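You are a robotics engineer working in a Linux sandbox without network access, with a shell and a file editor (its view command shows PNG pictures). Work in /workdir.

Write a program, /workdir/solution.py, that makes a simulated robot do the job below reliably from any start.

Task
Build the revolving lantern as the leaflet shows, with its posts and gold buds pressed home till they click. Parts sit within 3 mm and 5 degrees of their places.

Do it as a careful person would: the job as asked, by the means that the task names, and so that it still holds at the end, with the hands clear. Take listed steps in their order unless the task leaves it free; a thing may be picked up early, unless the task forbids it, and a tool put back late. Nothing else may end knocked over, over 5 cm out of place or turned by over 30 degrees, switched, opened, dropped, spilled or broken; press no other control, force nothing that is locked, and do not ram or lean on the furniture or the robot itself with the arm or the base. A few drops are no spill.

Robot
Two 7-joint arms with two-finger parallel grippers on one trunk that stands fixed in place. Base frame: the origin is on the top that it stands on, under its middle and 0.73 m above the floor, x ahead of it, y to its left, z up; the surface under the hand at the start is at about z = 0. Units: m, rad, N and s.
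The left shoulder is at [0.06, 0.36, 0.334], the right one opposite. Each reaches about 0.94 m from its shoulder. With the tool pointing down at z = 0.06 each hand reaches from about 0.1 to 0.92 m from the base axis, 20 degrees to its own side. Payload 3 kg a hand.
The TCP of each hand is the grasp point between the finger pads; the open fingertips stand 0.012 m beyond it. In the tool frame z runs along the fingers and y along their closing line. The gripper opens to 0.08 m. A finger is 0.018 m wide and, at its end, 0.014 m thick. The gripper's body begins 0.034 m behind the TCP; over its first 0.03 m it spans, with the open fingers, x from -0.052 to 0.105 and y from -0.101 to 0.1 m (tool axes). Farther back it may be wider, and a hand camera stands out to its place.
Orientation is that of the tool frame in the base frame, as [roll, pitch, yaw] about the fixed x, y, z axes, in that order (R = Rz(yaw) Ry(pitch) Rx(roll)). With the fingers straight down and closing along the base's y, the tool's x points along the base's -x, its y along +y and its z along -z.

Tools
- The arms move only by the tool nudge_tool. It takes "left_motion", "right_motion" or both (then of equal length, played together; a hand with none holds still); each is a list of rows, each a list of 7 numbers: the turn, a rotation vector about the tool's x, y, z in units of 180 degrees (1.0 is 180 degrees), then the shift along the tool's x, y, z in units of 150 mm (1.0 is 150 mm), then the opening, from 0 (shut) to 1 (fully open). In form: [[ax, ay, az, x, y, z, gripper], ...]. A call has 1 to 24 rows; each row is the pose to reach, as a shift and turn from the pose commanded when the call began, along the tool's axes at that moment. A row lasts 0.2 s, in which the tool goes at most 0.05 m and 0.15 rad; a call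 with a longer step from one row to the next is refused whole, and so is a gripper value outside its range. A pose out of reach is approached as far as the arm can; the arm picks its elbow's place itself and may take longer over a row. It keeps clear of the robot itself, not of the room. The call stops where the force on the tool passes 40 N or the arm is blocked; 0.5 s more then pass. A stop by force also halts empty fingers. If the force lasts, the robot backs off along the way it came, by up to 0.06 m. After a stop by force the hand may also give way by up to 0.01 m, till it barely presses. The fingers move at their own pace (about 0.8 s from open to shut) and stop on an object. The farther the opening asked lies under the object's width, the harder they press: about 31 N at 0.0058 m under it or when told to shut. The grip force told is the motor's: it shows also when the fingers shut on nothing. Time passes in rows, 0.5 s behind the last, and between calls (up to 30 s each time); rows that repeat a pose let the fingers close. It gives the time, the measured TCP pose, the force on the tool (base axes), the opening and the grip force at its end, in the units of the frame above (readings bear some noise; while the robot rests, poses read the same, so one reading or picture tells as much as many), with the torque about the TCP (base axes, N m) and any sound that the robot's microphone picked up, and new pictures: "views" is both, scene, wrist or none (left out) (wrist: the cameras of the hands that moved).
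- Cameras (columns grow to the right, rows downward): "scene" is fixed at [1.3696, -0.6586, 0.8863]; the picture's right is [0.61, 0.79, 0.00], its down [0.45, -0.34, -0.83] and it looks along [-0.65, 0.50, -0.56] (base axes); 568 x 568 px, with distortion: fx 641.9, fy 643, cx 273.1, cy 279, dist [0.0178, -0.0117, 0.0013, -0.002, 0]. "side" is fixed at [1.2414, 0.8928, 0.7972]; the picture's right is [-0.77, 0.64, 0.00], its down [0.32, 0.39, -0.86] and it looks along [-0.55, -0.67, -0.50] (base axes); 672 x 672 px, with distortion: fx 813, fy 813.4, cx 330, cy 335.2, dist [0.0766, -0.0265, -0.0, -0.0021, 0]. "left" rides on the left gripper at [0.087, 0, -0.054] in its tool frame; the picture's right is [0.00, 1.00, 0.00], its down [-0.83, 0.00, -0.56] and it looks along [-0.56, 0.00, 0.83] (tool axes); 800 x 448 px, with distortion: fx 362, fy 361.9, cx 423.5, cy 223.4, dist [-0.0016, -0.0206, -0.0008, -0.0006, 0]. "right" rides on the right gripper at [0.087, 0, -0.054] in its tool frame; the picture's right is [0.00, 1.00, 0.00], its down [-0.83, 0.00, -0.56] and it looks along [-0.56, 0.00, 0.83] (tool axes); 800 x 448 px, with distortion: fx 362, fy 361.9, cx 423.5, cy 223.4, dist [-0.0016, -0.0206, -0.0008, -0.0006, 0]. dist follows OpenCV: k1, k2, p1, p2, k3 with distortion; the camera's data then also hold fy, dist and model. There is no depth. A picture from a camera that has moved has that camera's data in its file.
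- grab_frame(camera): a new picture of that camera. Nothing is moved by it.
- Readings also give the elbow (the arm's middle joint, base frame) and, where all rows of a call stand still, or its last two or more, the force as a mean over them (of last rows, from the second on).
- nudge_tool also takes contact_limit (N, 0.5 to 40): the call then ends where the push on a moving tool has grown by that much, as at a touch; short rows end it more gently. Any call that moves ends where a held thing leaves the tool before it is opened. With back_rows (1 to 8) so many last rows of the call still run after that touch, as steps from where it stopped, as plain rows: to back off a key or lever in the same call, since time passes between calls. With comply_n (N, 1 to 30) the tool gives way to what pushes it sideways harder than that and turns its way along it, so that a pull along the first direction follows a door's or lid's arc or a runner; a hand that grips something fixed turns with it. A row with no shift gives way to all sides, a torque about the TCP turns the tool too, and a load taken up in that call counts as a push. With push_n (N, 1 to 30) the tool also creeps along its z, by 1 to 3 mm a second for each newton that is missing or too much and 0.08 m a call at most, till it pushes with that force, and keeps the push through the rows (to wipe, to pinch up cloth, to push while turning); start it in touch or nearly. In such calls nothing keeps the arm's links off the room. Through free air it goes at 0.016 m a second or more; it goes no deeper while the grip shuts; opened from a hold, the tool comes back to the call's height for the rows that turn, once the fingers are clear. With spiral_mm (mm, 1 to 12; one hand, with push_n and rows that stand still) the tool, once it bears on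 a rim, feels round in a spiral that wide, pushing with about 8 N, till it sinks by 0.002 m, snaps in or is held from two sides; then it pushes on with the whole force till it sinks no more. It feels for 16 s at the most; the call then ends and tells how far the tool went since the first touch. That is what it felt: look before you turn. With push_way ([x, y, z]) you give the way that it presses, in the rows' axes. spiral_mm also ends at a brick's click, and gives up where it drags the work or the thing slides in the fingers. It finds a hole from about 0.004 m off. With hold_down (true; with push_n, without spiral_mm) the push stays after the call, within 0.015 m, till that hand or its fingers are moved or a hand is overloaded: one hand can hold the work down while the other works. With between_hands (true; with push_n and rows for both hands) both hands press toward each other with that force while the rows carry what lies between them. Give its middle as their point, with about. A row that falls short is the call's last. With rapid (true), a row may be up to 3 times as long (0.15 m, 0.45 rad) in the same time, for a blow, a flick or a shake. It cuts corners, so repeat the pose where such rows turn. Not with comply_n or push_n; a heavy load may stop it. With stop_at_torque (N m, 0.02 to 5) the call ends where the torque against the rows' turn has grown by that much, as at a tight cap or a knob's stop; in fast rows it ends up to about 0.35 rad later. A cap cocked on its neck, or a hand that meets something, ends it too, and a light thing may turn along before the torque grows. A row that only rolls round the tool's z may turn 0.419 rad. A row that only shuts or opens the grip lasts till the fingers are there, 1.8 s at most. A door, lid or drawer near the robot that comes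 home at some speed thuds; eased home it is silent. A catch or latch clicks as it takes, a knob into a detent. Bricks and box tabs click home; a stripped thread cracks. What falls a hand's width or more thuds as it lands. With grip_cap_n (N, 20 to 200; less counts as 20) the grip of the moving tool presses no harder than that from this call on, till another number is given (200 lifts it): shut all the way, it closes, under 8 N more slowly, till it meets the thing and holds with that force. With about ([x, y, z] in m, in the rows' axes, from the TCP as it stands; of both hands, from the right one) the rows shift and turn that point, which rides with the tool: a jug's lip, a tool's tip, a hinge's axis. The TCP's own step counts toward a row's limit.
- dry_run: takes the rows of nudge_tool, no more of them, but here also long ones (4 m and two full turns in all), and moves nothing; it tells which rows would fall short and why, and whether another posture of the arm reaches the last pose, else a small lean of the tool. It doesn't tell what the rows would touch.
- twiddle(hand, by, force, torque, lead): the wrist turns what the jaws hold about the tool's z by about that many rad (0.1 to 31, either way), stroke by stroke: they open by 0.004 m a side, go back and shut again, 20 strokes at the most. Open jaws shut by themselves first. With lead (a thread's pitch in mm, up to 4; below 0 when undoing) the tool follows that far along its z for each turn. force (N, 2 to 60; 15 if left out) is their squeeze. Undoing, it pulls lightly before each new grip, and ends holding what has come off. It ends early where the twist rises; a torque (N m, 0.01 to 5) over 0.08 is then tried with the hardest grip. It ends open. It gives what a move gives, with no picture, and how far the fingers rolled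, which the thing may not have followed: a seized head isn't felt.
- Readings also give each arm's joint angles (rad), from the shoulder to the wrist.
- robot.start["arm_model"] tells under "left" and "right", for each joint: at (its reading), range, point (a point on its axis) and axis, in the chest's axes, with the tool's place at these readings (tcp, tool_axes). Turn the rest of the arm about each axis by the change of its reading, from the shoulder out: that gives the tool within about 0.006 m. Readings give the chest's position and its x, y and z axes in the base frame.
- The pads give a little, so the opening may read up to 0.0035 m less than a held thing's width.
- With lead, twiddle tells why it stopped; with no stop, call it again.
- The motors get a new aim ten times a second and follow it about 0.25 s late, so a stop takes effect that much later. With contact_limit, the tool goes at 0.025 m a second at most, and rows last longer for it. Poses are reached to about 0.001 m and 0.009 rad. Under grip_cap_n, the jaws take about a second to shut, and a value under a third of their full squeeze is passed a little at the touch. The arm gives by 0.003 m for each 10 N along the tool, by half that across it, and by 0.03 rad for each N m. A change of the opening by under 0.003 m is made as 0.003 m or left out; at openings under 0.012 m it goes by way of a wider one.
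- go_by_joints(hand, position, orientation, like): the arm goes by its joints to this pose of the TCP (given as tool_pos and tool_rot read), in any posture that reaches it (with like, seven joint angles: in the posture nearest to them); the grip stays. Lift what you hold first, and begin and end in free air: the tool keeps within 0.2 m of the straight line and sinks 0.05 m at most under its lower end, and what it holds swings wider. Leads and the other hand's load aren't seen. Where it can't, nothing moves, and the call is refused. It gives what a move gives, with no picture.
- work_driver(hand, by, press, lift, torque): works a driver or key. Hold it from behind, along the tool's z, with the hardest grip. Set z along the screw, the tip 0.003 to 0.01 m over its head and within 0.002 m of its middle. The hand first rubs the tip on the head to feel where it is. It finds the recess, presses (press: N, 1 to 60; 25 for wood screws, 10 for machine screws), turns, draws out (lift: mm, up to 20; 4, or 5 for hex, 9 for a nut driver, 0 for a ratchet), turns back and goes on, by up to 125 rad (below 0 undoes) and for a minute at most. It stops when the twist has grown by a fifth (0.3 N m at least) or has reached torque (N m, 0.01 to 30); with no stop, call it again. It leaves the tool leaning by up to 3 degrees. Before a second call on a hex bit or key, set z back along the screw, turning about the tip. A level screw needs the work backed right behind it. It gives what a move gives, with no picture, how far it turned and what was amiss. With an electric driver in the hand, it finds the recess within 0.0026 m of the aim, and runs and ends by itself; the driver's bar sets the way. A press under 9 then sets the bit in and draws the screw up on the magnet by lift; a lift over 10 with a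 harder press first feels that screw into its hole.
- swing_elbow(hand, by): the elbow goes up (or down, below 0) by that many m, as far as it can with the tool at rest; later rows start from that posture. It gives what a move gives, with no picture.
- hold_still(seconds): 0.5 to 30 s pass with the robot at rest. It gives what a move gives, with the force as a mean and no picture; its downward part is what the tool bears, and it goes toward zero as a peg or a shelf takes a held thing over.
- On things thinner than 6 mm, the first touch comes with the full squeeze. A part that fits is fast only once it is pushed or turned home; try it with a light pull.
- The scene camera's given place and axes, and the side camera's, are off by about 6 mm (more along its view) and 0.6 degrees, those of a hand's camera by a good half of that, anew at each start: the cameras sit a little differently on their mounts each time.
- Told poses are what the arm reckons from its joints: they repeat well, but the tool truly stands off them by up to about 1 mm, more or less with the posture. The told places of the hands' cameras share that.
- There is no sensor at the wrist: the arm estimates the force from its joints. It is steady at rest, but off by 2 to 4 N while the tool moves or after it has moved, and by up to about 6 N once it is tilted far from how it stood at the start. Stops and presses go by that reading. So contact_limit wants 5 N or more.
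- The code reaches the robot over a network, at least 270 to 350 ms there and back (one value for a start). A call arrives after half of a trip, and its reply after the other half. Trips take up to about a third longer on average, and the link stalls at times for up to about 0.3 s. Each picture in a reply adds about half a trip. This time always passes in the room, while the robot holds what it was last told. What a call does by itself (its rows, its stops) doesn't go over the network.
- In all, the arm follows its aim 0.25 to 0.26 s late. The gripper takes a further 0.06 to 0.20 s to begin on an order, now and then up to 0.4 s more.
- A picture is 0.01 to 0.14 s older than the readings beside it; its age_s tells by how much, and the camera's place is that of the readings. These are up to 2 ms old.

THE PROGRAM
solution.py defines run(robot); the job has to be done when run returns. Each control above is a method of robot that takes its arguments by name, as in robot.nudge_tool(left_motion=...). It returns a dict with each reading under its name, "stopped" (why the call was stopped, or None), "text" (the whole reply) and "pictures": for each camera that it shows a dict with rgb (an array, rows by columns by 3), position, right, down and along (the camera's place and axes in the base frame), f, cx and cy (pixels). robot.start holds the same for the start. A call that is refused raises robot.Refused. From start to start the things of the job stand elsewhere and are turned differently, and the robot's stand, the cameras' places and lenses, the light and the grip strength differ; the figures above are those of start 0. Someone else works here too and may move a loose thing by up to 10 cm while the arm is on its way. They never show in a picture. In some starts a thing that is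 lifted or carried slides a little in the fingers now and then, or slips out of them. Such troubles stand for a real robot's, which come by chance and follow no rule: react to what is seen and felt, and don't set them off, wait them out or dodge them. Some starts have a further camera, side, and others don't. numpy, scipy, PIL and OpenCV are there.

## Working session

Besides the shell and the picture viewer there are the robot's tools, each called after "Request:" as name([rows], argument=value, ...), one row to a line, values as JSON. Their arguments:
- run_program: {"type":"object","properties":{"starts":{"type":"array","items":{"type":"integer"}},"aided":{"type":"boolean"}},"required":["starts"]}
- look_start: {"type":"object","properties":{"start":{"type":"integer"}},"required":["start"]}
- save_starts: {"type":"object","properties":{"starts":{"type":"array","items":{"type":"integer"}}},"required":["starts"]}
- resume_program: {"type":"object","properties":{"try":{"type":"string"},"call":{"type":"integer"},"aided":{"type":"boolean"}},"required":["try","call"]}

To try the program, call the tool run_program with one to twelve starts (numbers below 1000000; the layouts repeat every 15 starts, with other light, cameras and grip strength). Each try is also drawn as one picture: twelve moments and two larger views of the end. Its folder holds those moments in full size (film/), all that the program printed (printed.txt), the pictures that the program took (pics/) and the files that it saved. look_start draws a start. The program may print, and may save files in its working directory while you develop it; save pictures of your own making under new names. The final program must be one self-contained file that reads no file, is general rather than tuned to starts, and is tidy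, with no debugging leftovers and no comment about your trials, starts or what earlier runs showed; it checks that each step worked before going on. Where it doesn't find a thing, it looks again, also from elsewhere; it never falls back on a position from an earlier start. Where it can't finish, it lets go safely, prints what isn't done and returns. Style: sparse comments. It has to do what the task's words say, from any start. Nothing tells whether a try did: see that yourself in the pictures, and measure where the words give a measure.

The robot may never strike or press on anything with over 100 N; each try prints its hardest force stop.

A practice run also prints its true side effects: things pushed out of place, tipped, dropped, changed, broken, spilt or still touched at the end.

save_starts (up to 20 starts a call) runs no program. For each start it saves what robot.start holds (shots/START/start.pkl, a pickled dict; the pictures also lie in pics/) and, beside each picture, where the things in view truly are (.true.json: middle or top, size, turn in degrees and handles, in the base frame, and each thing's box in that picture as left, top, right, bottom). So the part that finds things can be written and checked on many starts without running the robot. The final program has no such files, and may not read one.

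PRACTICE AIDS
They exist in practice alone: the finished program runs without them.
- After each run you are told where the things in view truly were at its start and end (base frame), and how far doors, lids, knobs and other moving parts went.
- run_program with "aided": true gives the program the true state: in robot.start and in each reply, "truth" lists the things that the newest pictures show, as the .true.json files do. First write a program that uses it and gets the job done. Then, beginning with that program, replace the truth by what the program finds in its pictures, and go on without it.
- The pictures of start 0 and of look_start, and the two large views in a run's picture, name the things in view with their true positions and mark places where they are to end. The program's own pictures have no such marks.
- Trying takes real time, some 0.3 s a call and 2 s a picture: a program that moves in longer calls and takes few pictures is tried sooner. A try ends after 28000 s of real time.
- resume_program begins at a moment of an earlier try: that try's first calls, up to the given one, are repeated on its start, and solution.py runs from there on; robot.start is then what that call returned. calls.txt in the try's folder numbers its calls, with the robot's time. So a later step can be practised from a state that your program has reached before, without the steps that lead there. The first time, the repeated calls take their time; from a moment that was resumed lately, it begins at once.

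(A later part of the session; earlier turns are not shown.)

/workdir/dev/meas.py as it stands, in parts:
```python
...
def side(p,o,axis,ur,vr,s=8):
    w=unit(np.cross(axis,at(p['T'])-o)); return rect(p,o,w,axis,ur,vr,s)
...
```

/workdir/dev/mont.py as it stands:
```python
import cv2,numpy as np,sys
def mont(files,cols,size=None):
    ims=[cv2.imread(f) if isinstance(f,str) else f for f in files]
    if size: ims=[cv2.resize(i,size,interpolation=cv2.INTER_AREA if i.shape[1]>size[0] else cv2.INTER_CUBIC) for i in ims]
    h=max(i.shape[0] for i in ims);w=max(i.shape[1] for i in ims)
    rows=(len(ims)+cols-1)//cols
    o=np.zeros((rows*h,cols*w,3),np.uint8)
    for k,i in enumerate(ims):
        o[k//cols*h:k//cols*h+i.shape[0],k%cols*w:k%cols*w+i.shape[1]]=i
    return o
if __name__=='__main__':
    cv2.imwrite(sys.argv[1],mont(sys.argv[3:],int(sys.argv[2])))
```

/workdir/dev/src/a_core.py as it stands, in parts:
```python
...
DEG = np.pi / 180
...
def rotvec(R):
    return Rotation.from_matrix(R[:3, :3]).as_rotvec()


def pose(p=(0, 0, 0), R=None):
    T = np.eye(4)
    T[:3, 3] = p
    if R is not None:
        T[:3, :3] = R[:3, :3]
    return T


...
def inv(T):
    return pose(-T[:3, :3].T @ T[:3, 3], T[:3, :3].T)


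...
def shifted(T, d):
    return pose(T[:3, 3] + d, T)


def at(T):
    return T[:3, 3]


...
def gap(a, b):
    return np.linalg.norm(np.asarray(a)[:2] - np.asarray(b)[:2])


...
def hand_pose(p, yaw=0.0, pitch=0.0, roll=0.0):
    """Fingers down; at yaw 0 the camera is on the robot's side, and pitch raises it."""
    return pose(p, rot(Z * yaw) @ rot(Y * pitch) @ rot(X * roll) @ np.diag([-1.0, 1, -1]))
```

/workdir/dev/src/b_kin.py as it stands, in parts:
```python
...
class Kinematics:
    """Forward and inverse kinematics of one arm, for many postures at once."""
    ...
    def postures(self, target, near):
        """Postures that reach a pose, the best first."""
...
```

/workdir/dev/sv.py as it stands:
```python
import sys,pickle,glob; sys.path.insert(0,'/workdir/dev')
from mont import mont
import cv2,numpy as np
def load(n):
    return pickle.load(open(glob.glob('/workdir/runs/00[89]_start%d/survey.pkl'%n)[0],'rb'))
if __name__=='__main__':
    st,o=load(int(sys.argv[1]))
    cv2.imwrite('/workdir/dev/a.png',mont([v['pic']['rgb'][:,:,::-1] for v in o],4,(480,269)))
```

View /workdir/dev/a.png

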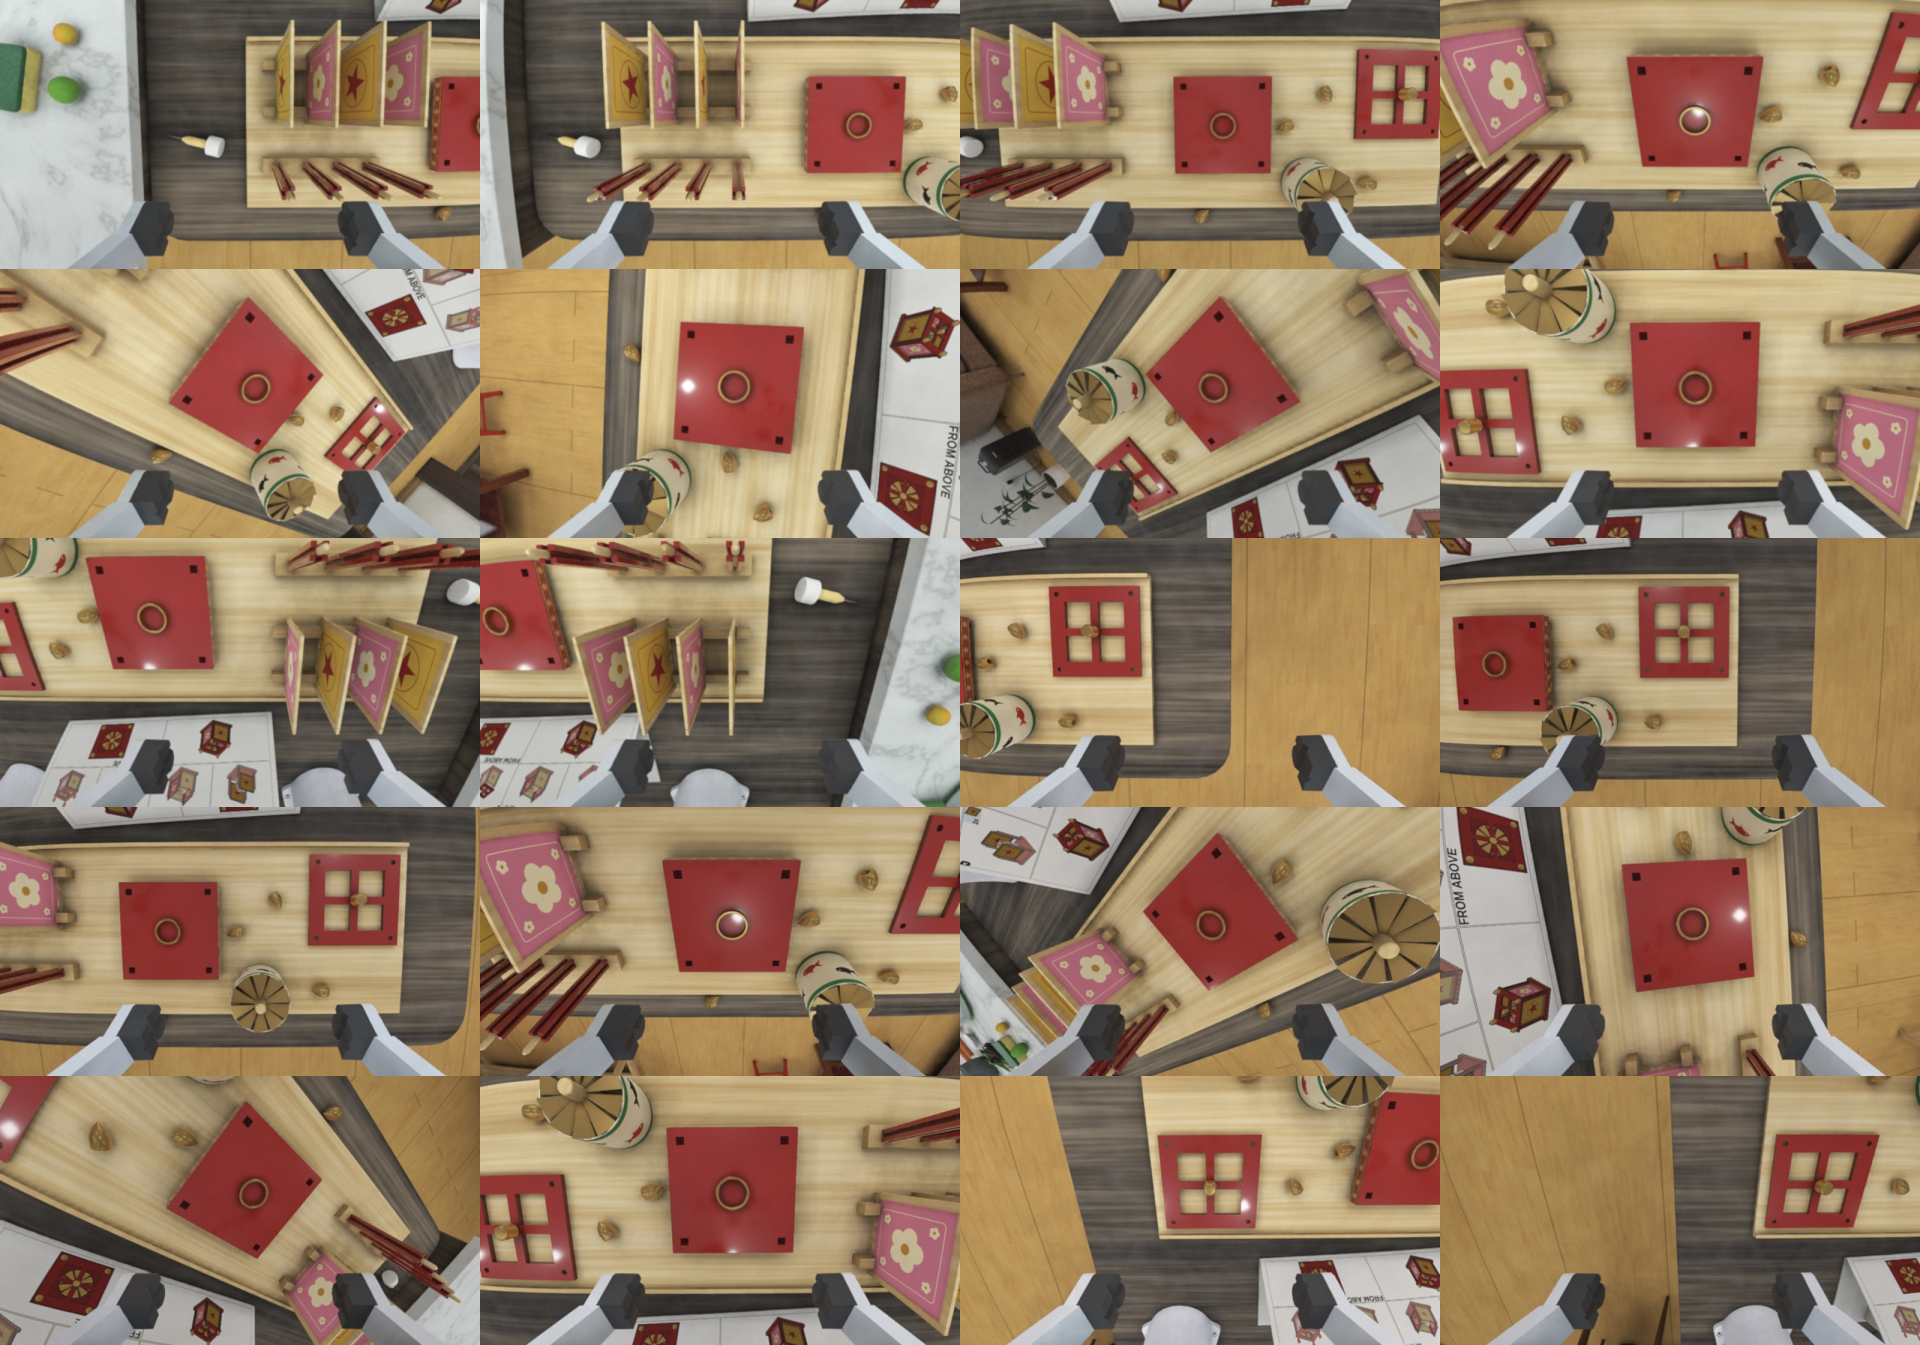

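```bash
cd /workdir && df -h /workdir | tail -1 && rm -rf runs/00[789]_start*/pics runs/00[789]_start*/film
cat > dev/p0.py <<'E'
import pickle
np.set_printoptions(precision=1,suppress=True,linewidth=200)
class A:
    def __init__(s,robot,side,share):
        st=robot.start
        s.r=robot; s.side=side; s.share=share; share['r']=st
        s.kin=Kinematics(MODEL[side],pose(st['chest position'],np.array(st['chest axes']).T))
        s.aim=s.tool; s.g=s.get('opening') if s.get('grip_force')<5 else 0
    def get(s,k): return s.share['r'][s.side+'_'+k]
    @property
    def tool(s): return pose(s.get('tool_pos'),Rotation.from_euler('xyz',s.get('tool_rot')).as_matrix())
    def jump(s,T):
        q=s.kin.postures(T,np.array(s.get('joint angles')))[0]
        s.share['r']=s.r.go_by_joints(hand=s.side,position=at(T).tolist(),orientation=Rotation.from_matrix(T[:3,:3]).as_euler('xyz').tolist(),like=q.tolist()); s.aim=T
    def slide(s,T=None,g=None,step=0.03,extra=0,**kw):
        T=s.aim if T is None else T
        if g is not None: s.g=g
        D=inv(s.aim)@T; w=rotvec(D); d=at(D)
        n=min(24-extra,max(1,int(np.ceil(max(np.linalg.norm(d)/step,np.linalg.norm(w)/0.12)))))
        rows=[np.r_[w*k/n/np.pi,d*k/n/0.15,min(1,s.g/0.08)].tolist() for k in list(range(1,n+1))+[n]*extra]
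        r=s.share['r']=s.r.nudge_tool(**{s.side+'_motion':rows},**kw)
        s.aim=s.tool if r['stopped'] else T
        return r
    def rel(s,d,**kw): return s.slide(shifted(s.aim,np.array(d)),**kw)
    def show(s,tag=''):
        r=s.share['r']
        ex=[l[:150] for l in r['text'].split('\n') if l and not l.startswith(('clock','left_','right_','chest','left joints','right joints'))]
        print(tag,s.side[0],at(s.tool)*1000,'err',(at(s.tool)-at(s.aim))*1000,'F',np.array(s.get('wrist_force')),'op',s.get('opening'),s.get('grip_force'),*ex)
    def truth(s,name,near=None,cam='side'):
        for t in s.r.grab_frame(camera=cam).get('truth',[]):
            if name in t['name'] and (near is None or gap(t['centre'],near)<.04): print('   T',t['name'],t['centre'],t['yaw'],t['tilt'],t['foot_top_z'])
    def pic(s,name):
        r=s.slide(views='wrist'); pic=r['pictures'][s.side]; pic['tool']=(at(s.tool),s.tool[:3,:3]); pic['truth']=r.get('truth'); pic['side']=s.side; pic['opening']=s.get('opening')
        pickle.dump(pic,open(name+'.pkl','wb')); cv2.imwrite(name+'.png',pic['rgb'][:,:,::-1])
def arms(robot):
    share={}
    return A(robot,'right',share),A(robot,'left',share)
E
python3 - <<'E'
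import pickle
st=pickle.load(open('/workdir/shots/1/start.pkl','rb'))
open('/workdir/dev/p0.py','a').write('MODEL=%r\n'%st['arm_model'])
E
cat > dev/p1.py <<'E'
def run(robot):
    R,L=arms(robot); B=np.array([0.475,0.055,0.04])
    L.jump(hand_pose([0.45,0.48,0.38]))
    for k,(c,y) in enumerate(zip([(-1,1),(1,1),(-1,-1),(1,-1)],(-0.155,-0.21,-0.265,-0.32))):
        R.jump(hand_pose([0.55,y,0.24])); R.slide(g=0.04); R.slide(hand_pose([0.55,y,0.161])); R.slide(g=0); R.show('grip')
        R.rel([0,0,0.03],step=0.01); R.rel([0,0,0.19])
        s=B+np.r_[np.array(c)*0.068,0]
        R.jump(hand_pose(s+Z*0.33)); R.slide(hand_pose(s+Z*0.157)); R.show('over')
        R.pic('post%d'%k)
        R.slide(hand_pose(s+Z*0.137),contact_limit=8,step=0.004); R.show('in')
        R.slide(hand_pose(s+Z*0.123),contact_limit=30,step=0.003,extra=2); R.show('press')
        R.slide(hand_pose(s+Z*0.134)); R.show('ease')
        R.slide(g=0.04); R.rel([0,0,0.09]); R.show('up'); R.truth('post',s); R.truth('base')
    R.jump(hand_pose([0.5,-0.1,0.33]))
E
cat dev/src/a_core.py dev/src/b_kin.py dev/p0.py dev/p1.py > solution.py
```

```text
/dev/vda        252G  2.2G   79G   3% /
```

Request:
run_program(starts=[1], aided=true)

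```text
start 1: the program ran to its end; ended at 102 s after 66 calls; force stops 0; side effects: none; picture: runs/010_start1/film.png
truly, at the start (base frame, m): pivot lamp middle [0.613, -0.076, 0.068], turned -132.0 degrees; fish drum middle [0.454, 0.211, 0.065], turned -170.0 degrees; yellow screen middle [0.41, -0.317, 0.086], turned -180.0 degrees; yellow screen middle [0.41, -0.207, 0.086], turned -180.0 degrees; pink screen middle [0.41, -0.262, 0.086], turned -180.0 degrees; pink screen middle [0.41, -0.152, 0.086], turned -180.0 degrees; lantern top frame middle [0.42, 0.385, 0.029], turned 90.0 degrees; lantern post middle [0.55, -0.32, 0.102], turned 90.0 degrees; lantern post middle [0.55, -0.265, 0.102], turned 90.0 degrees; lantern post middle [0.55, -0.21, 0.102], turned 90.0 degrees; lantern post middle [0.55, -0.155, 0.102], turned 90.0 degrees; gold bud middle [0.529, 0.452, 0.023], turned -40.0 degrees; gold bud middle [0.593, 0.109, 0.023], turned 167.0 degrees; gold bud middle [0.334, 0.272, 0.023], turned 153.0 degrees; gold bud middle [0.574, 0.301, 0.023], turned 29.0 degrees; lantern base middle [0.475, 0.055, 0.03], turned 90.0 degrees
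truly, at the end (base frame, m): pivot lamp middle [0.613, -0.076, 0.068], turned -132.0 degrees; fish drum middle [0.454, 0.211, 0.065], turned -170.0 degrees; yellow screen middle [0.41, -0.317, 0.086], turned 180.0 degrees; yellow screen middle [0.41, -0.207, 0.086], turned 180.0 degrees; pink screen middle [0.41, -0.262, 0.086], turned 180.0 degrees; pink screen middle [0.41, -0.152, 0.086], turned 180.0 degrees; lantern top frame middle [0.42, 0.385, 0.029], turned 90.0 degrees; lantern post middle [0.543, -0.013, 0.114], turned 90.0 degrees; lantern post middle [0.407, -0.014, 0.114], turned 90.0 degrees; lantern post middle [0.543, 0.123, 0.114], turned 90.0 degrees; lantern post middle [0.407, 0.122, 0.114], turned 90.0 degrees; gold bud middle [0.529, 0.452, 0.023], turned -40.0 degrees; gold bud middle [0.593, 0.109, 0.023], turned 167.0 degrees; gold bud middle [0.334, 0.272, 0.023], turned 153.0 degrees; gold bud middle [0.574, 0.301, 0.023], turned 29.0 degrees; lantern base middle [0.475, 0.055, 0.03], turned 90.0 degrees
grip r [ 549.7 -154.8  160.9] err [-0.3  0.2 -0.1] F [-1.4  0.8 -0.6] op 0.0161 27.8
over r [407.6 122.6 197. ] err [ 0.6 -0.4  0. ] F [-2.1  0.5  1. ] op 0.0161 27.4
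in r [406.9 123.3 177. ] err [-0.1  0.3 -0. ] F [-1.   0.   1.9] op 0.0161 28.2
press r [407.  123.9 172.8] err [0.  0.9 9.8] F [-6.5 -4.4 20.6] op 0.0161 27.2 heard: snap
ease r [406.7 122.9 173.2] err [-0.3 -0.1 -0.8] F [-1.7 -0.6 -0.9] op 0.0161 28.1
up r [407.  122.4 264.2] err [ 0.  -0.6  0.2] F [-1.7 -0.1 -0.4] op 0.0399 0.1
   T lantern post [0.407, 0.123, 0.114] 90.0 0 [0.026, 0.202]
   T lantern base [0.475, 0.055, 0.03] 90.0 0 [0.012, 0.048]
grip r [ 550.1 -210.3  161.1] err [ 0.1 -0.3  0.1] F [-0.7 -1.4  1. ] op 0.0161 28.0
over r [543.1 123.3 196.9] err [ 0.1  0.3 -0.1] F [-1.1  0.3  0.3] op 0.0161 27.8
in r [542.9 123.1 176.9] err [-0.1  0.1 -0.1] F [-0.5 -2.1  1.8] op 0.0161 28.0
press r [543.9 124.4 173.3] err [ 0.9  1.4 10.3] F [-5.3 -4.8 17.7] op 0.0161 28.2 heard: snap
ease r [543.1 123.3 173.1] err [ 0.1  0.3 -0.9] F [ 1.  -0.1 -0.6] op 0.0161 27.9
up r [542.4 123.1 263.6] err [-0.6  0.1 -0.4] F [-1.   0.7 -1.2] op 0.0399 0.1
   T lantern post [0.543, 0.123, 0.114] 90.0 0 [0.026, 0.202]
   T lantern base [0.475, 0.055, 0.03] 90.0 0 [0.012, 0.048]
grip r [ 550.  -265.   160.8] err [ 0.   0.  -0.2] F [ 0.6 -0.1  2.2] op 0.0161 27.9
over r [406.8 -12.6 197.3] err [-0.2  0.4  0.3] F [ 0.2 -0.8 -0.2] op 0.0161 27.5
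in r [407.4 -12.6 177.6] err [0.4 0.4 0.6] F [-0.4  0.3  1.4] op 0.0161 27.8
press r [407.7 -12.4 172.8] err [0.7 0.6 9.8] F [-4.8 -4.9 21.5] op 0.0161 27.9 heard: snap
ease r [406.8 -12.9 173. ] err [-0.2  0.1 -1. ] F [-1.1  0.6 -1.1] op 0.0161 27.4
up r [406.9 -12.7 264.5] err [-0.1  0.3  0.5] F [-0.8 -0.3  0.3] op 0.0399 0.0
   T lantern post [0.407, -0.013, 0.114] 90.0 0 [0.026, 0.202]
   T lantern base [0.475, 0.055, 0.03] 90.0 0 [0.012, 0.048]
grip r [ 550.  -320.3  161.6] err [ 0.  -0.3  0.6] F [-1.3 -0.2  0.8] op 0.0161 27.3
over r [543.4 -13.7 197.1] err [ 0.4 -0.7  0.1] F [-2.2 -0.8  0.1] op 0.0161 28.2
in r [543.1 -12.9 176.8] err [ 0.1  0.1 -0.2] F [-2.5  0.5  3.2] op 0.0161 27.8
press r [544.4 -12.8 173.6] err [ 1.4  0.2 10.6] F [-5.8 -4.6 20.7] op 0.0161 28.2 heard: snap
ease r [542.7 -13.  173.6] err [-0.3  0.  -0.4] F [-0.2 -1.  -1.3] op 0.0161 27.5
up r [543.1 -13.1 264. ] err [ 0.1 -0.1  0. ] F [-1.2  0.4 -1. ] op 0.0399 0.0
   T lantern post [0.543, -0.013, 0.114] 90.0 0 [0.026, 0.202]
   T lantern base [0.475, 0.055, 0.03] 90.0 0 [0.012, 0.048]
```

```bash
cd /workdir && cat runs/010_start1/printed.txt; tail -3 runs/010_start1/calls.txt
```

```text
grip r [ 549.7 -154.8  160.9] err [-0.3  0.2 -0.1] F [-1.4  0.8 -0.6] op 0.0161 27.8
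over r [407.6 122.6 197. ] err [ 0.6 -0.4  0. ] F [-2.1  0.5  1. ] op 0.0161 27.4
in r [406.9 123.3 177. ] err [-0.1  0.3 -0. ] F [-1.   0.   1.9] op 0.0161 28.2
press r [407.  123.9 172.8] err [0.  0.9 9.8] F [-6.5 -4.4 20.6] op 0.0161 27.2 heard: snap
ease r [406.7 122.9 173.2] err [-0.3 -0.1 -0.8] F [-1.7 -0.6 -0.9] op 0.0161 28.1
up r [407.  122.4 264.2] err [ 0.  -0.6  0.2] F [-1.7 -0.1 -0.4] op 0.0399 0.1
   T lantern post [0.407, 0.123, 0.114] 90.0 0 [0.026, 0.202]
   T lantern base [0.475, 0.055, 0.03] 90.0 0 [0.012, 0.048]
grip r [ 550.1 -210.3  161.1] err [ 0.1 -0.3  0.1] F [-0.7 -1.4  1. ] op 0.0161 28.0
over r [543.1 123.3 196.9] err [ 0.1  0.3 -0.1] F [-1.1  0.3  0.3] op 0.0161 27.8
in r [542.9 123.1 176.9] err [-0.1  0.1 -0.1] F [-0.5 -2.1  1.8] op 0.0161 28.0
press r [543.9 124.4 173.3] err [ 0.9  1.4 10.3] F [-5.3 -4.8 17.7] op 0.0161 28.2 heard: snap
ease r [543.1 123.3 173.1] err [ 0.1  0.3 -0.9] F [ 1.  -0.1 -0.6] op 0.0161 27.9
up r [542.4 123.1 263.6] err [-0.6  0.1 -0.4] F [-1.   0.7 -1.2] op 0.0399 0.1
   T lantern post [0.543, 0.123, 0.114] 90.0 0 [0.026, 0.202]
   T lantern base [0.475, 0.055, 0.03] 90.0 0 [0.012, 0.048]
grip r [ 550.  -265.   160.8] err [ 0.   0.  -0.2] F [ 0.6 -0.1  2.2] op 0.0161 27.9
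over r [406.8 -12.6 197.3] err [-0.2  0.4  0.3] F [ 0.2 -0.8 -0.2] op 0.0161 27.5
in r [407.4 -12.6 177.6] err [0.4 0.4 0.6] F [-0.4  0.3  1.4] op 0.0161 27.8
press r [407.7 -12.4 172.8] err [0.7 0.6 9.8] F [-4.8 -4.9 21.5] op 0.0161 27.9 heard: snap
ease r [406.8 -12.9 173. ] err [-0.2  0.1 -1. ] F [-1.1  0.6 -1.1] op 0.0161 27.4
up r [406.9 -12.7 264.5] err [-0.1  0.3  0.5] F [-0.8 -0.3  0.3] op 0.0399 0.0
   T lantern post [0.407, -0.013, 0.114] 90.0 0 [0.026, 0.202]
   T lantern base [0.475, 0.055, 0.03] 90.0 0 [0.012, 0.048]
grip r [ 550.  -320.3  161.6] err [ 0.  -0.3  0.6] F [-1.3 -0.2  0.8] op 0.0161 27.3
over r [543.4 -13.7 197.1] err [ 0.4 -0.7  0.1] F [-2.2 -0.8  0.1] op 0.0161 28.2
in r [543.1 -12.9 176.8] err [ 0.1  0.1 -0.2] F [-2.5  0.5  3.2] op 0.0161 27.8
press r [544.4 -12.8 173.6] err [ 1.4  0.2 10.6] F [-5.8 -4.6 20.7] op 0.0161 28.2 heard: snap
ease r [542.7 -13.  173.6] err [-0.3  0.  -0.4] F [-0.2 -1.  -1.3] op 0.0161 27.5
up r [543.1 -13.1 264. ] err [ 0.1 -0.1  0. ] F [-1.2  0.4 -1. ] op 0.0399 0.0
   T lantern post [0.543, -0.013, 0.114] 90.0 0 [0.026, 0.202]
   T lantern base [0.475, 0.055, 0.03] 90.0 0 [0.012, 0.048]
64 99.9 s grab_frame
65 100.3 s grab_frame
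66 102.1 s go_by_joints
```

```bash
cd /workdir && cat > dev/p2.py <<'E'
def run(robot):
    R,L=arms(robot); B=np.array([0.475,0.055,0.04])
    p=np.array([0.613,-0.076,0.012])
    R.jump(hand_pose(p+Z*0.22)); R.slide(hand_pose(p+Z*0.15),g=0.03); R.pic('lamp_pre'); R.slide(hand_pose(p+Z*0.097)); R.slide(g=0); R.show('grip')
    R.rel([0,0,0.22]); R.pic('lamp_held'); R.truth('lamp')
    R.jump(hand_pose(B+Z*0.29)); R.slide(hand_pose(B+Z*0.112)); R.pic('lamp_over')
    R.slide(hand_pose(B+Z*0.093),contact_limit=6,step=0.003); R.show('in'); R.truth('lamp')
    R.slide(g=0.03); R.rel([0,0,0.1]); R.show('up'); R.pic('lamp_in'); R.truth('lamp'); R.truth('base')
    R.jump(hand_pose([0.45,-0.4,0.35]))
    p=np.array([0.454,0.211,0.012])
    L.jump(hand_pose(p+Z*0.27,np.pi/2)); L.slide(hand_pose(p+Z*0.15,np.pi/2),g=0.04); L.pic('drum_pre'); L.slide(hand_pose(p+Z*0.099,np.pi/2),contact_limit=6); L.slide(g=0); L.show('grip')
    L.rel([0,0,0.23]); L.truth('drum')
    L.jump(hand_pose([0.5,0.25,0.40],0,-20*DEG))
    R.jump(hand_pose([0.5,0.0,0.30],np.pi/2,-70*DEG)); R.pic('drum_under'); R.jump(hand_pose([0.45,-0.4,0.35]))
    L.jump(hand_pose(B+Z*0.29)); L.pic('drum_over'); L.slide(hand_pose(B+Z*0.18)); L.pic('drum_over2')
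    L.slide(hand_pose(B+Z*0.11),contact_limit=5,step=0.004); L.show('in'); L.truth('drum')
    L.slide(g=0.04); L.rel([0,0,0.1]); L.show('up'); L.pic('drum_in'); L.truth('drum'); L.truth('lamp')
    L.jump(hand_pose([0.45,0.4,0.38])); L.truth('drum')
E
cat dev/src/a_core.py dev/src/b_kin.py dev/p0.py dev/p2.py > solution.py
python3 - <<'E'
import sys,pickle; sys.path.insert(0,'/workdir')
from solution import *
np.set_printoptions(precision=2)
st=pickle.load(open('/workdir/shots/1/start.pkl','rb'))
R,L=arms(type('r',(),dict(start=st)))
print(R.kin.postures(hand_pose([0.5,0.0,0.30],np.pi/2,-70*DEG),np.array(st['right_joint angles'])))
print(L.kin.postures(hand_pose([0.5,0.25,0.40],0,-20*DEG),np.array(st['left_joint angles'])))
print(L.kin.postures(hand_pose([0.454,0.211,0.11],np.pi/2),np.array(st['left_joint angles'])))
T=hand_pose([0.5,0.0,0.30],np.pi/2,-70*DEG); print(T)
E
```

```text
[array([ 0.45,  0.03,  0.01,  2.34,  1.65,  1.01, -2.32])]
[array([ 0.2 , -0.51,  0.07,  2.51, -0.08,  0.81,  0.31])]
[array([ 1.1 ,  0.12, -0.7 ,  2.66,  0.2 ,  0.4 ,  1.79])]
[[-0.   -1.    0.    0.5 ]
 [-0.34  0.    0.94  0.  ]
 [-0.94  0.   -0.34  0.3 ]
 [ 0.    0.    0.    1.  ]]
```

```bash
cd /workdir && sed -i 's/\[0.5,0.25,0.40\],0,-20\*DEG/[0.5,0.2,0.50],0,0,-25*DEG/; s/\[0.5,0.0,0.30\],np.pi/[0.5,0.02,0.32],np.pi/' dev/p2.py && cat dev/src/a_core.py dev/src/b_kin.py dev/p0.py dev/p2.py > solution.py && python3 - <<'E'
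import sys,pickle; sys.path.insert(0,'/workdir')
from solution import *
st=pickle.load(open('/workdir/shots/1/start.pkl','rb'))
R,L=arms(type('r',(),dict(start=st)))
T=hand_pose([0.5,0.2,0.50],0,0,-25*DEG);print(T*10,L.kin.postures(T,np.array(st['left_joint angles'])))
E
```

```text
[[-10.    0.    0.    5. ]
 [  0.    9.1  -4.2   2. ]
 [  0.   -4.2  -9.1   5. ]
 [  0.    0.    0.   10. ]] [array([ 0.2, -0.4, -0. ,  2.1,  0.4,  1.4,  0.1])]
```

Request:
resume_program(try="runs/010_start1", call=66, aided=true)

```text
start 1: the program ran to its end; ended at 172 s after 43 calls; force stops 0; side effects: none; picture: runs/011_start1/film.png
truly, at the start (base frame, m): pivot lamp middle [0.613, -0.076, 0.068], turned -132.0 degrees; fish drum middle [0.454, 0.211, 0.065], turned -170.0 degrees; yellow screen middle [0.41, -0.317, 0.086], turned -180.0 degrees; yellow screen middle [0.41, -0.207, 0.086], turned -180.0 degrees; pink screen middle [0.41, -0.262, 0.086], turned -180.0 degrees; pink screen middle [0.41, -0.152, 0.086], turned -180.0 degrees; lantern top frame middle [0.42, 0.385, 0.029], turned 90.0 degrees; lantern post middle [0.55, -0.32, 0.102], turned 90.0 degrees; lantern post middle [0.55, -0.265, 0.102], turned 90.0 degrees; lantern post middle [0.55, -0.21, 0.102], turned 90.0 degrees; lantern post middle [0.55, -0.155, 0.102], turned 90.0 degrees; gold bud middle [0.529, 0.452, 0.023], turned -40.0 degrees; gold bud middle [0.593, 0.109, 0.023], turned 167.0 degrees; gold bud middle [0.334, 0.272, 0.023], turned 153.0 degrees; gold bud middle [0.574, 0.301, 0.023], turned 29.0 degrees; lantern base middle [0.475, 0.055, 0.03], turned 90.0 degrees
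truly, at the end (base frame, m): pivot lamp middle [0.475, 0.055, 0.096], turned -132.0 degrees; fish drum middle [0.475, 0.055, 0.123], turned 99.0 degrees; yellow screen middle [0.41, -0.317, 0.086], turned 180.0 degrees; yellow screen middle [0.41, -0.207, 0.086], turned 180.0 degrees; pink screen middle [0.41, -0.262, 0.086], turned 180.0 degrees; pink screen middle [0.41, -0.152, 0.086], turned 180.0 degrees; lantern top frame middle [0.42, 0.385, 0.029], turned 90.0 degrees; lantern post middle [0.543, -0.013, 0.114], turned 90.0 degrees; lantern post middle [0.407, -0.014, 0.114], turned 90.0 degrees; lantern post middle [0.543, 0.123, 0.114], turned 90.0 degrees; lantern post middle [0.407, 0.122, 0.114], turned 90.0 degrees; gold bud middle [0.529, 0.452, 0.023], turned -40.0 degrees; gold bud middle [0.593, 0.109, 0.023], turned 167.0 degrees; gold bud middle [0.334, 0.272, 0.023], turned 153.0 degrees; gold bud middle [0.574, 0.301, 0.023], turned 29.0 degrees; lime middle [0.42, -0.63, 0.111], turned 100.0 degrees
grip r [613.2 -76.1 108.8] err [ 0.2 -0.1 -0.2] F [-1.7  0.7  0.2] op 0.0046 27.7
   T pivot lamp [0.613, -0.076, 0.289] -132.0 0 [0.233, 0.345]
in r [475.2  55.2 136.8] err [0. 0. 0.] F [-0.8  0.2  0.6] op 0.0046 28.0 stopped in row 7 (right hand): the force on the tool changed by as much as was asked; the commanded pose now lies on the row's line, as far along as t
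   T pivot lamp [0.475, 0.055, 0.096] -132.0 0 [0.04, 0.152]
up r [474.8  54.9 236.7] err [-0.4 -0.3 -0.1] F [-0.1  0.6  0. ] op 0.0304 0.1
   T pivot lamp [0.475, 0.055, 0.096] -132.0 0 [0.04, 0.152]
   T lantern base [0.475, 0.055, 0.03] 90.0 0 [0.012, 0.048]
grip l [454.2 211.6 111.3] err [0.2 0.6 0.3] F [-0.8  0.5 -1.1] op 0.015 28.0
   T fish drum [0.454, 0.21, 0.295] -170.0 0 [0.242, 0.347]
in l [475.3  55.4 168.9] err [0. 0. 0.] F [ 0.2 -0.9  0.2] op 0.015 28.1 stopped in row 15 (left hand): the force on the tool changed by as much as was asked; the commanded pose now lies on the row's line, as far along as t
   T fish drum [0.475, 0.055, 0.123] 99.0 0 [0.07, 0.175]
up l [475.2  55.2 270. ] err [-0.1 -0.2  1.1] F [ 0.4 -1.4 -0.9] op 0.0403 0.1
   T fish drum [0.475, 0.055, 0.123] 99.0 0 [0.07, 0.175]
   T pivot lamp [0.475, 0.055, 0.096] -132.0 0 [0.04, 0.152]
   T fish drum [0.475, 0.055, 0.123] 99.0 0 [0.07, 0.175]
```

```bash
cd /workdir && cd runs/011_start1 && python3 ../../dev/mont.py ../../dev/a.png 3 lamp_pre.png lamp_held.png lamp_over.png lamp_in.png drum_pre.png drum_under.png drum_over.png drum_over2.png drum_in.png; python3 -c "
import cv2
a=cv2.imread('/workdir/dev/a.png');cv2.imwrite('/workdir/dev/a.png',cv2.resize(a,None,fx=.8,fy=.8,interpolation=cv2.INTER_AREA))"; tail -3 calls.txt; grep -r "commanded pose now" . | head -2 | cut -c1-600
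```

```text
107 168.7 s grab_frame
108 170.9 s go_by_joints
109 171.2 s grab_frame
./printed.txt:in r [475.2  55.2 136.8] err [0. 0. 0.] F [-0.8  0.2  0.6] op 0.0046 28.0 stopped in row 7 (right hand): the force on the tool changed by as much as was asked; the commanded pose now lies on the row's line, as far along as t
./printed.txt:in l [475.3  55.4 168.9] err [0. 0. 0.] F [ 0.2 -0.9  0.2] op 0.015 28.1 stopped in row 15 (left hand): the force on the tool changed by as much as was asked; the commanded pose now lies on the row's line, as far along as t
```

View /workdir/dev/a.png

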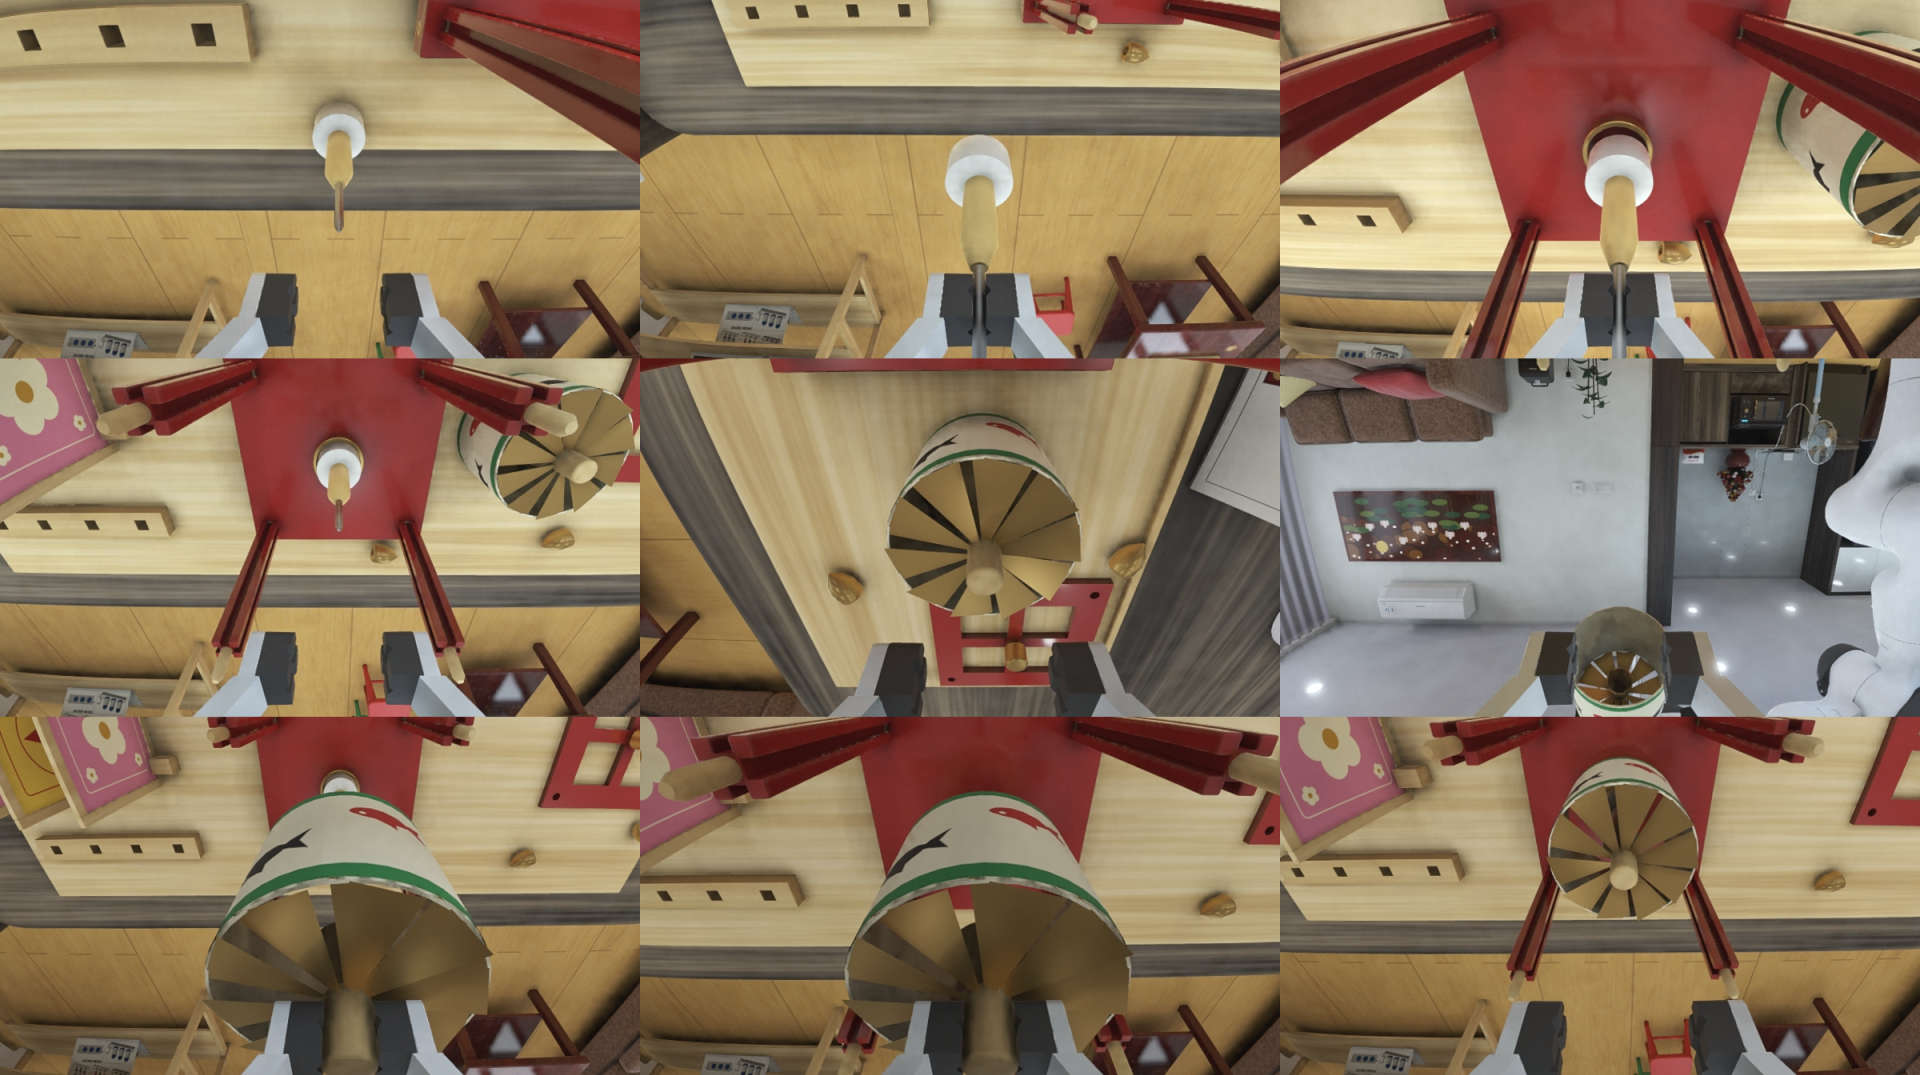

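```bash
cd /workdir
cat > dev/p3.py <<'E'
def run(robot):
    R,L=arms(robot); B=np.array([0.475,0.055,0.04])
    for k,(y,c,yaw) in enumerate([(-0.207,(-1,0),90),(-0.317,(1,0),90),(-0.152,(0,1),0),(-0.262,(0,-1),0)]):
        yaw*=DEG; p=np.array([0.41,y,0.016])
        R.jump(hand_pose(p+Z*0.24)); R.slide(hand_pose(p+Z*0.18),g=0.024); R.pic('s%d_pre'%k); R.slide(hand_pose(p+Z*0.133),contact_limit=6); R.slide(g=0); R.show('grip'); R.truth('screen',p)
        R.rel([0,0,0.03],step=0.01); R.rel([0,0,0.22]); R.truth('screen',p)
        s=B+np.r_[np.array(c)*0.068,0]
        R.jump(hand_pose(s+Z*0.32,yaw)); R.slide(hand_pose(s+Z*0.283,yaw)); R.pic('s%d_over'%k); R.truth('screen',s)
        if k in (0,2):
            L.jump(hand_pose([0.5,0.28,0.22],-np.pi/2,-10*DEG) if k==2 else hand_pose([0.62,0.2,0.3],-2.5,-10*DEG)); L.pic('obs%d'%k); L.jump(hand_pose([0.45,0.4,0.38]))
        R.slide(hand_pose(s+Z*0.26,yaw),contact_limit=6,step=0.004); R.show('enter')
        R.slide(hand_pose(s+Z*0.128,yaw),contact_limit=8,step=0.01); print(R.share['r']['stopped']); R.show('in')
        R.slide(g=0.02); R.rel([0,0,0.08]); R.show('up'); R.truth('screen',s); R.truth('base')
    R.pic('screens'); R.jump(hand_pose([0.45,-0.4,0.35]))
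    p=np.array([0.42,0.385,0.012])
    L.jump(hand_pose(p+Z*0.2)); L.slide(hand_pose(p+Z*0.08),g=0.045); L.pic('f_pre'); L.slide(hand_pose(p+Z*0.024),contact_limit=6); L.slide(g=0); L.show('grip')
    L.rel([0,0,0.25]); L.truth('frame')
    L.jump(hand_pose(B+Z*0.23)); L.slide(hand_pose(B+Z*0.195)); L.pic('f_over')
    L.slide(hand_pose(B+Z*0.158),contact_limit=8,step=0.004); L.show('in'); L.truth('frame')
    L.slide(g=0.045); L.rel([0,0,0.1]); L.pic('f_in'); L.truth('frame')
    L.jump(hand_pose([0.45,0.4,0.38]))
E
cat dev/src/a_core.py dev/src/b_kin.py dev/p0.py dev/p3.py > solution.py && python3 - <<'E'
import sys,pickle; sys.path.insert(0,'/workdir')
from solution import *
st=pickle.load(open('/workdir/shots/1/start.pkl','rb'))
R,L=arms(type('r',(),dict(start=st)))
for T in hand_pose([0.5,0.28,0.22],-np.pi/2,-10*DEG),hand_pose([0.62,0.2,0.3],-2.5,-10*DEG): print(L.kin.postures(T,np.array(st['left_joint angles'])))
E
```

```text
[array([ 0.1, -0.1, -0. ,  2.6,  0.3,  0.7, -1.6])]
[array([ 0.2,  0.2,  0. ,  1.9,  0.1,  1.2, -2.3])]
```

Request:
resume_program(try="runs/011_start1", call=109, aided=true)

```text
start 1: the program crashed; ended at 262 s after 55 calls; force stops 0; side effects: lantern pink1 is still touched; picture: runs/012_start1/film.png
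truly, at the start (base frame, m): pivot lamp middle [0.613, -0.076, 0.068], turned -132.0 degrees; fish drum middle [0.454, 0.211, 0.065], turned -170.0 degrees; yellow screen middle [0.41, -0.317, 0.086], turned -180.0 degrees; yellow screen middle [0.41, -0.207, 0.086], turned -180.0 degrees; pink screen middle [0.41, -0.262, 0.086], turned -180.0 degrees; pink screen middle [0.41, -0.152, 0.086], turned -180.0 degrees; lantern top frame middle [0.42, 0.385, 0.029], turned 90.0 degrees; lantern post middle [0.55, -0.32, 0.102], turned 90.0 degrees; lantern post middle [0.55, -0.265, 0.102], turned 90.0 degrees; lantern post middle [0.55, -0.21, 0.102], turned 90.0 degrees; lantern post middle [0.55, -0.155, 0.102], turned 90.0 degrees; gold bud middle [0.529, 0.452, 0.023], turned -40.0 degrees; gold bud middle [0.593, 0.109, 0.023], turned 167.0 degrees; gold bud middle [0.334, 0.272, 0.023], turned 153.0 degrees; gold bud middle [0.574, 0.301, 0.023], turned 29.0 degrees; lantern base middle [0.475, 0.055, 0.03], turned 90.0 degrees
truly, at the end (base frame, m): pivot lamp middle [0.475, 0.055, 0.096], turned -132.0 degrees; fish drum middle [0.475, 0.055, 0.123], turned 99.0 degrees; yellow screen middle [0.542, 0.055, 0.11], turned -90.0 degrees; yellow screen middle [0.407, 0.055, 0.11], turned -90.0 degrees; pink screen middle [0.41, -0.262, 0.086], turned 180.0 degrees; pink screen middle [0.475, 0.123, 0.26], turned -180.0 degrees; lantern top frame middle [0.42, 0.385, 0.029], turned 90.0 degrees; lantern post middle [0.543, -0.013, 0.114], turned 90.0 degrees; lantern post middle [0.407, -0.014, 0.114], turned 90.0 degrees; lantern post middle [0.543, 0.123, 0.114], turned 90.0 degrees; lantern post middle [0.407, 0.122, 0.114], turned 90.0 degrees; gold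 bud middle [0.529, 0.452, 0.023], turned -40.0 degrees; gold bud middle [0.593, 0.109, 0.023], turned 167.0 degrees; gold bud middle [0.334, 0.272, 0.023], turned 153.0 degrees; gold bud middle [0.574, 0.301, 0.023], turned 29.0 degrees; lantern base middle [0.475, 0.055, 0.03], turned 90.0 degrees
  T yellow screen [0.407, 0.055, 0.11] -90.0 0 [0.04, 0.18]
   T lantern base [0.475, 0.055, 0.03] 90.0 0 [0.012, 0.048]
grip r [ 409.9 -317.1  148.8] err [-0.1 -0.1 -0.2] F [-0.1 -0.8 -0.6] op 0.0038 28.2
   T yellow screen [0.41, -0.318, 0.086] -180.0 1 [0.016, 0.156]
   T yellow screen [0.411, -0.317, 0.336] -180.0 0 [0.266, 0.406]
   T yellow screen [0.543, 0.055, 0.26] -90.0 0 [0.19, 0.331]
enter r [543.3  54.4 300.2] err [ 0.3 -0.6  0.2] F [-3.   0.6  0.8] op 0.0038 28.4
stopped in row 14 (right hand): the force on the tool changed by as much as was asked; the commanded pose now lies on the row's line, as far along as the tool got
in r [543.3  55.1 172.9] err [0. 0. 0.] F [-2.   0.   0.5] op 0.0038 28.0 stopped in row 14 (right hand): the force on the tool changed by as much as was asked; the commanded pose now lies on the row's line, as far along as 
up r [543.2  54.5 252.9] err [-0.1 -0.6  0. ] F [-2.1  0.7 -0.2] op 0.0199 0.0
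   T yellow screen [0.543, 0.055, 0.11] -90.0 0 [0.04, 0.18]
   T lantern base [0.475, 0.055, 0.03] 90.0 0 [0.012, 0.048]
grip r [ 410.1 -152.7  149.4] err [ 0.1 -0.7  0.4] F [-1.1 -1.6  0.7] op 0.0038 27.9
   T pink screen [0.41, -0.153, 0.086] 180.0 1 [0.016, 0.156]
   T pink screen [0.41, -0.152, 0.336] -180.0 0 [0.266, 0.406]
   T pink screen [0.475, 0.123, 0.26] -180.0 0 [0.19, 0.33]
Traceback (most recent call last):
  File "solution.py", line 241, in run
    L.jump(hand_pose([0.5,0.28,0.22],-np.pi/2,-10*DEG) if k==2 else hand_pose([0.62,0.2,0.3],-2.5,-10*DEG)); L.pic('obs%d'%k); L.jump(hand_pose([0.45,0.4,0.38]))
    ~~~~~~^^^^^^^^^^^^^^^^^^^^^^^^^^^^^^^^^^^^^^^^^^^^^^^^^^^^^^^^^^^^^^^^^^^^^^^^^^^^^^^^^^^^^^^^^^^^^^^^^
  File "solution.py", line 207, in jump
    s.share['r']=s.r.go_by_joints(hand=s.side,position=at(T).tolist(),orientation=Rotation.from_matrix(T[:3,:3]).as_euler('xyz').tolist(),like=q.tolist()); s.aim=T
                 ~~~~~~~~~~~~~~~~^^^^^^^^^^^^^^^^^^^^^^^^^^^^^^^^^^^^^^^^^^^^^^^^^^^^^^^^^^^^^^^^^^^^^^^^^^^^^^^^^^^^^^^^^^^^^^^^^^^^^^^^^^^^^^^^^^^^^^^^^
Refused: it found no way there; nothing moved
```

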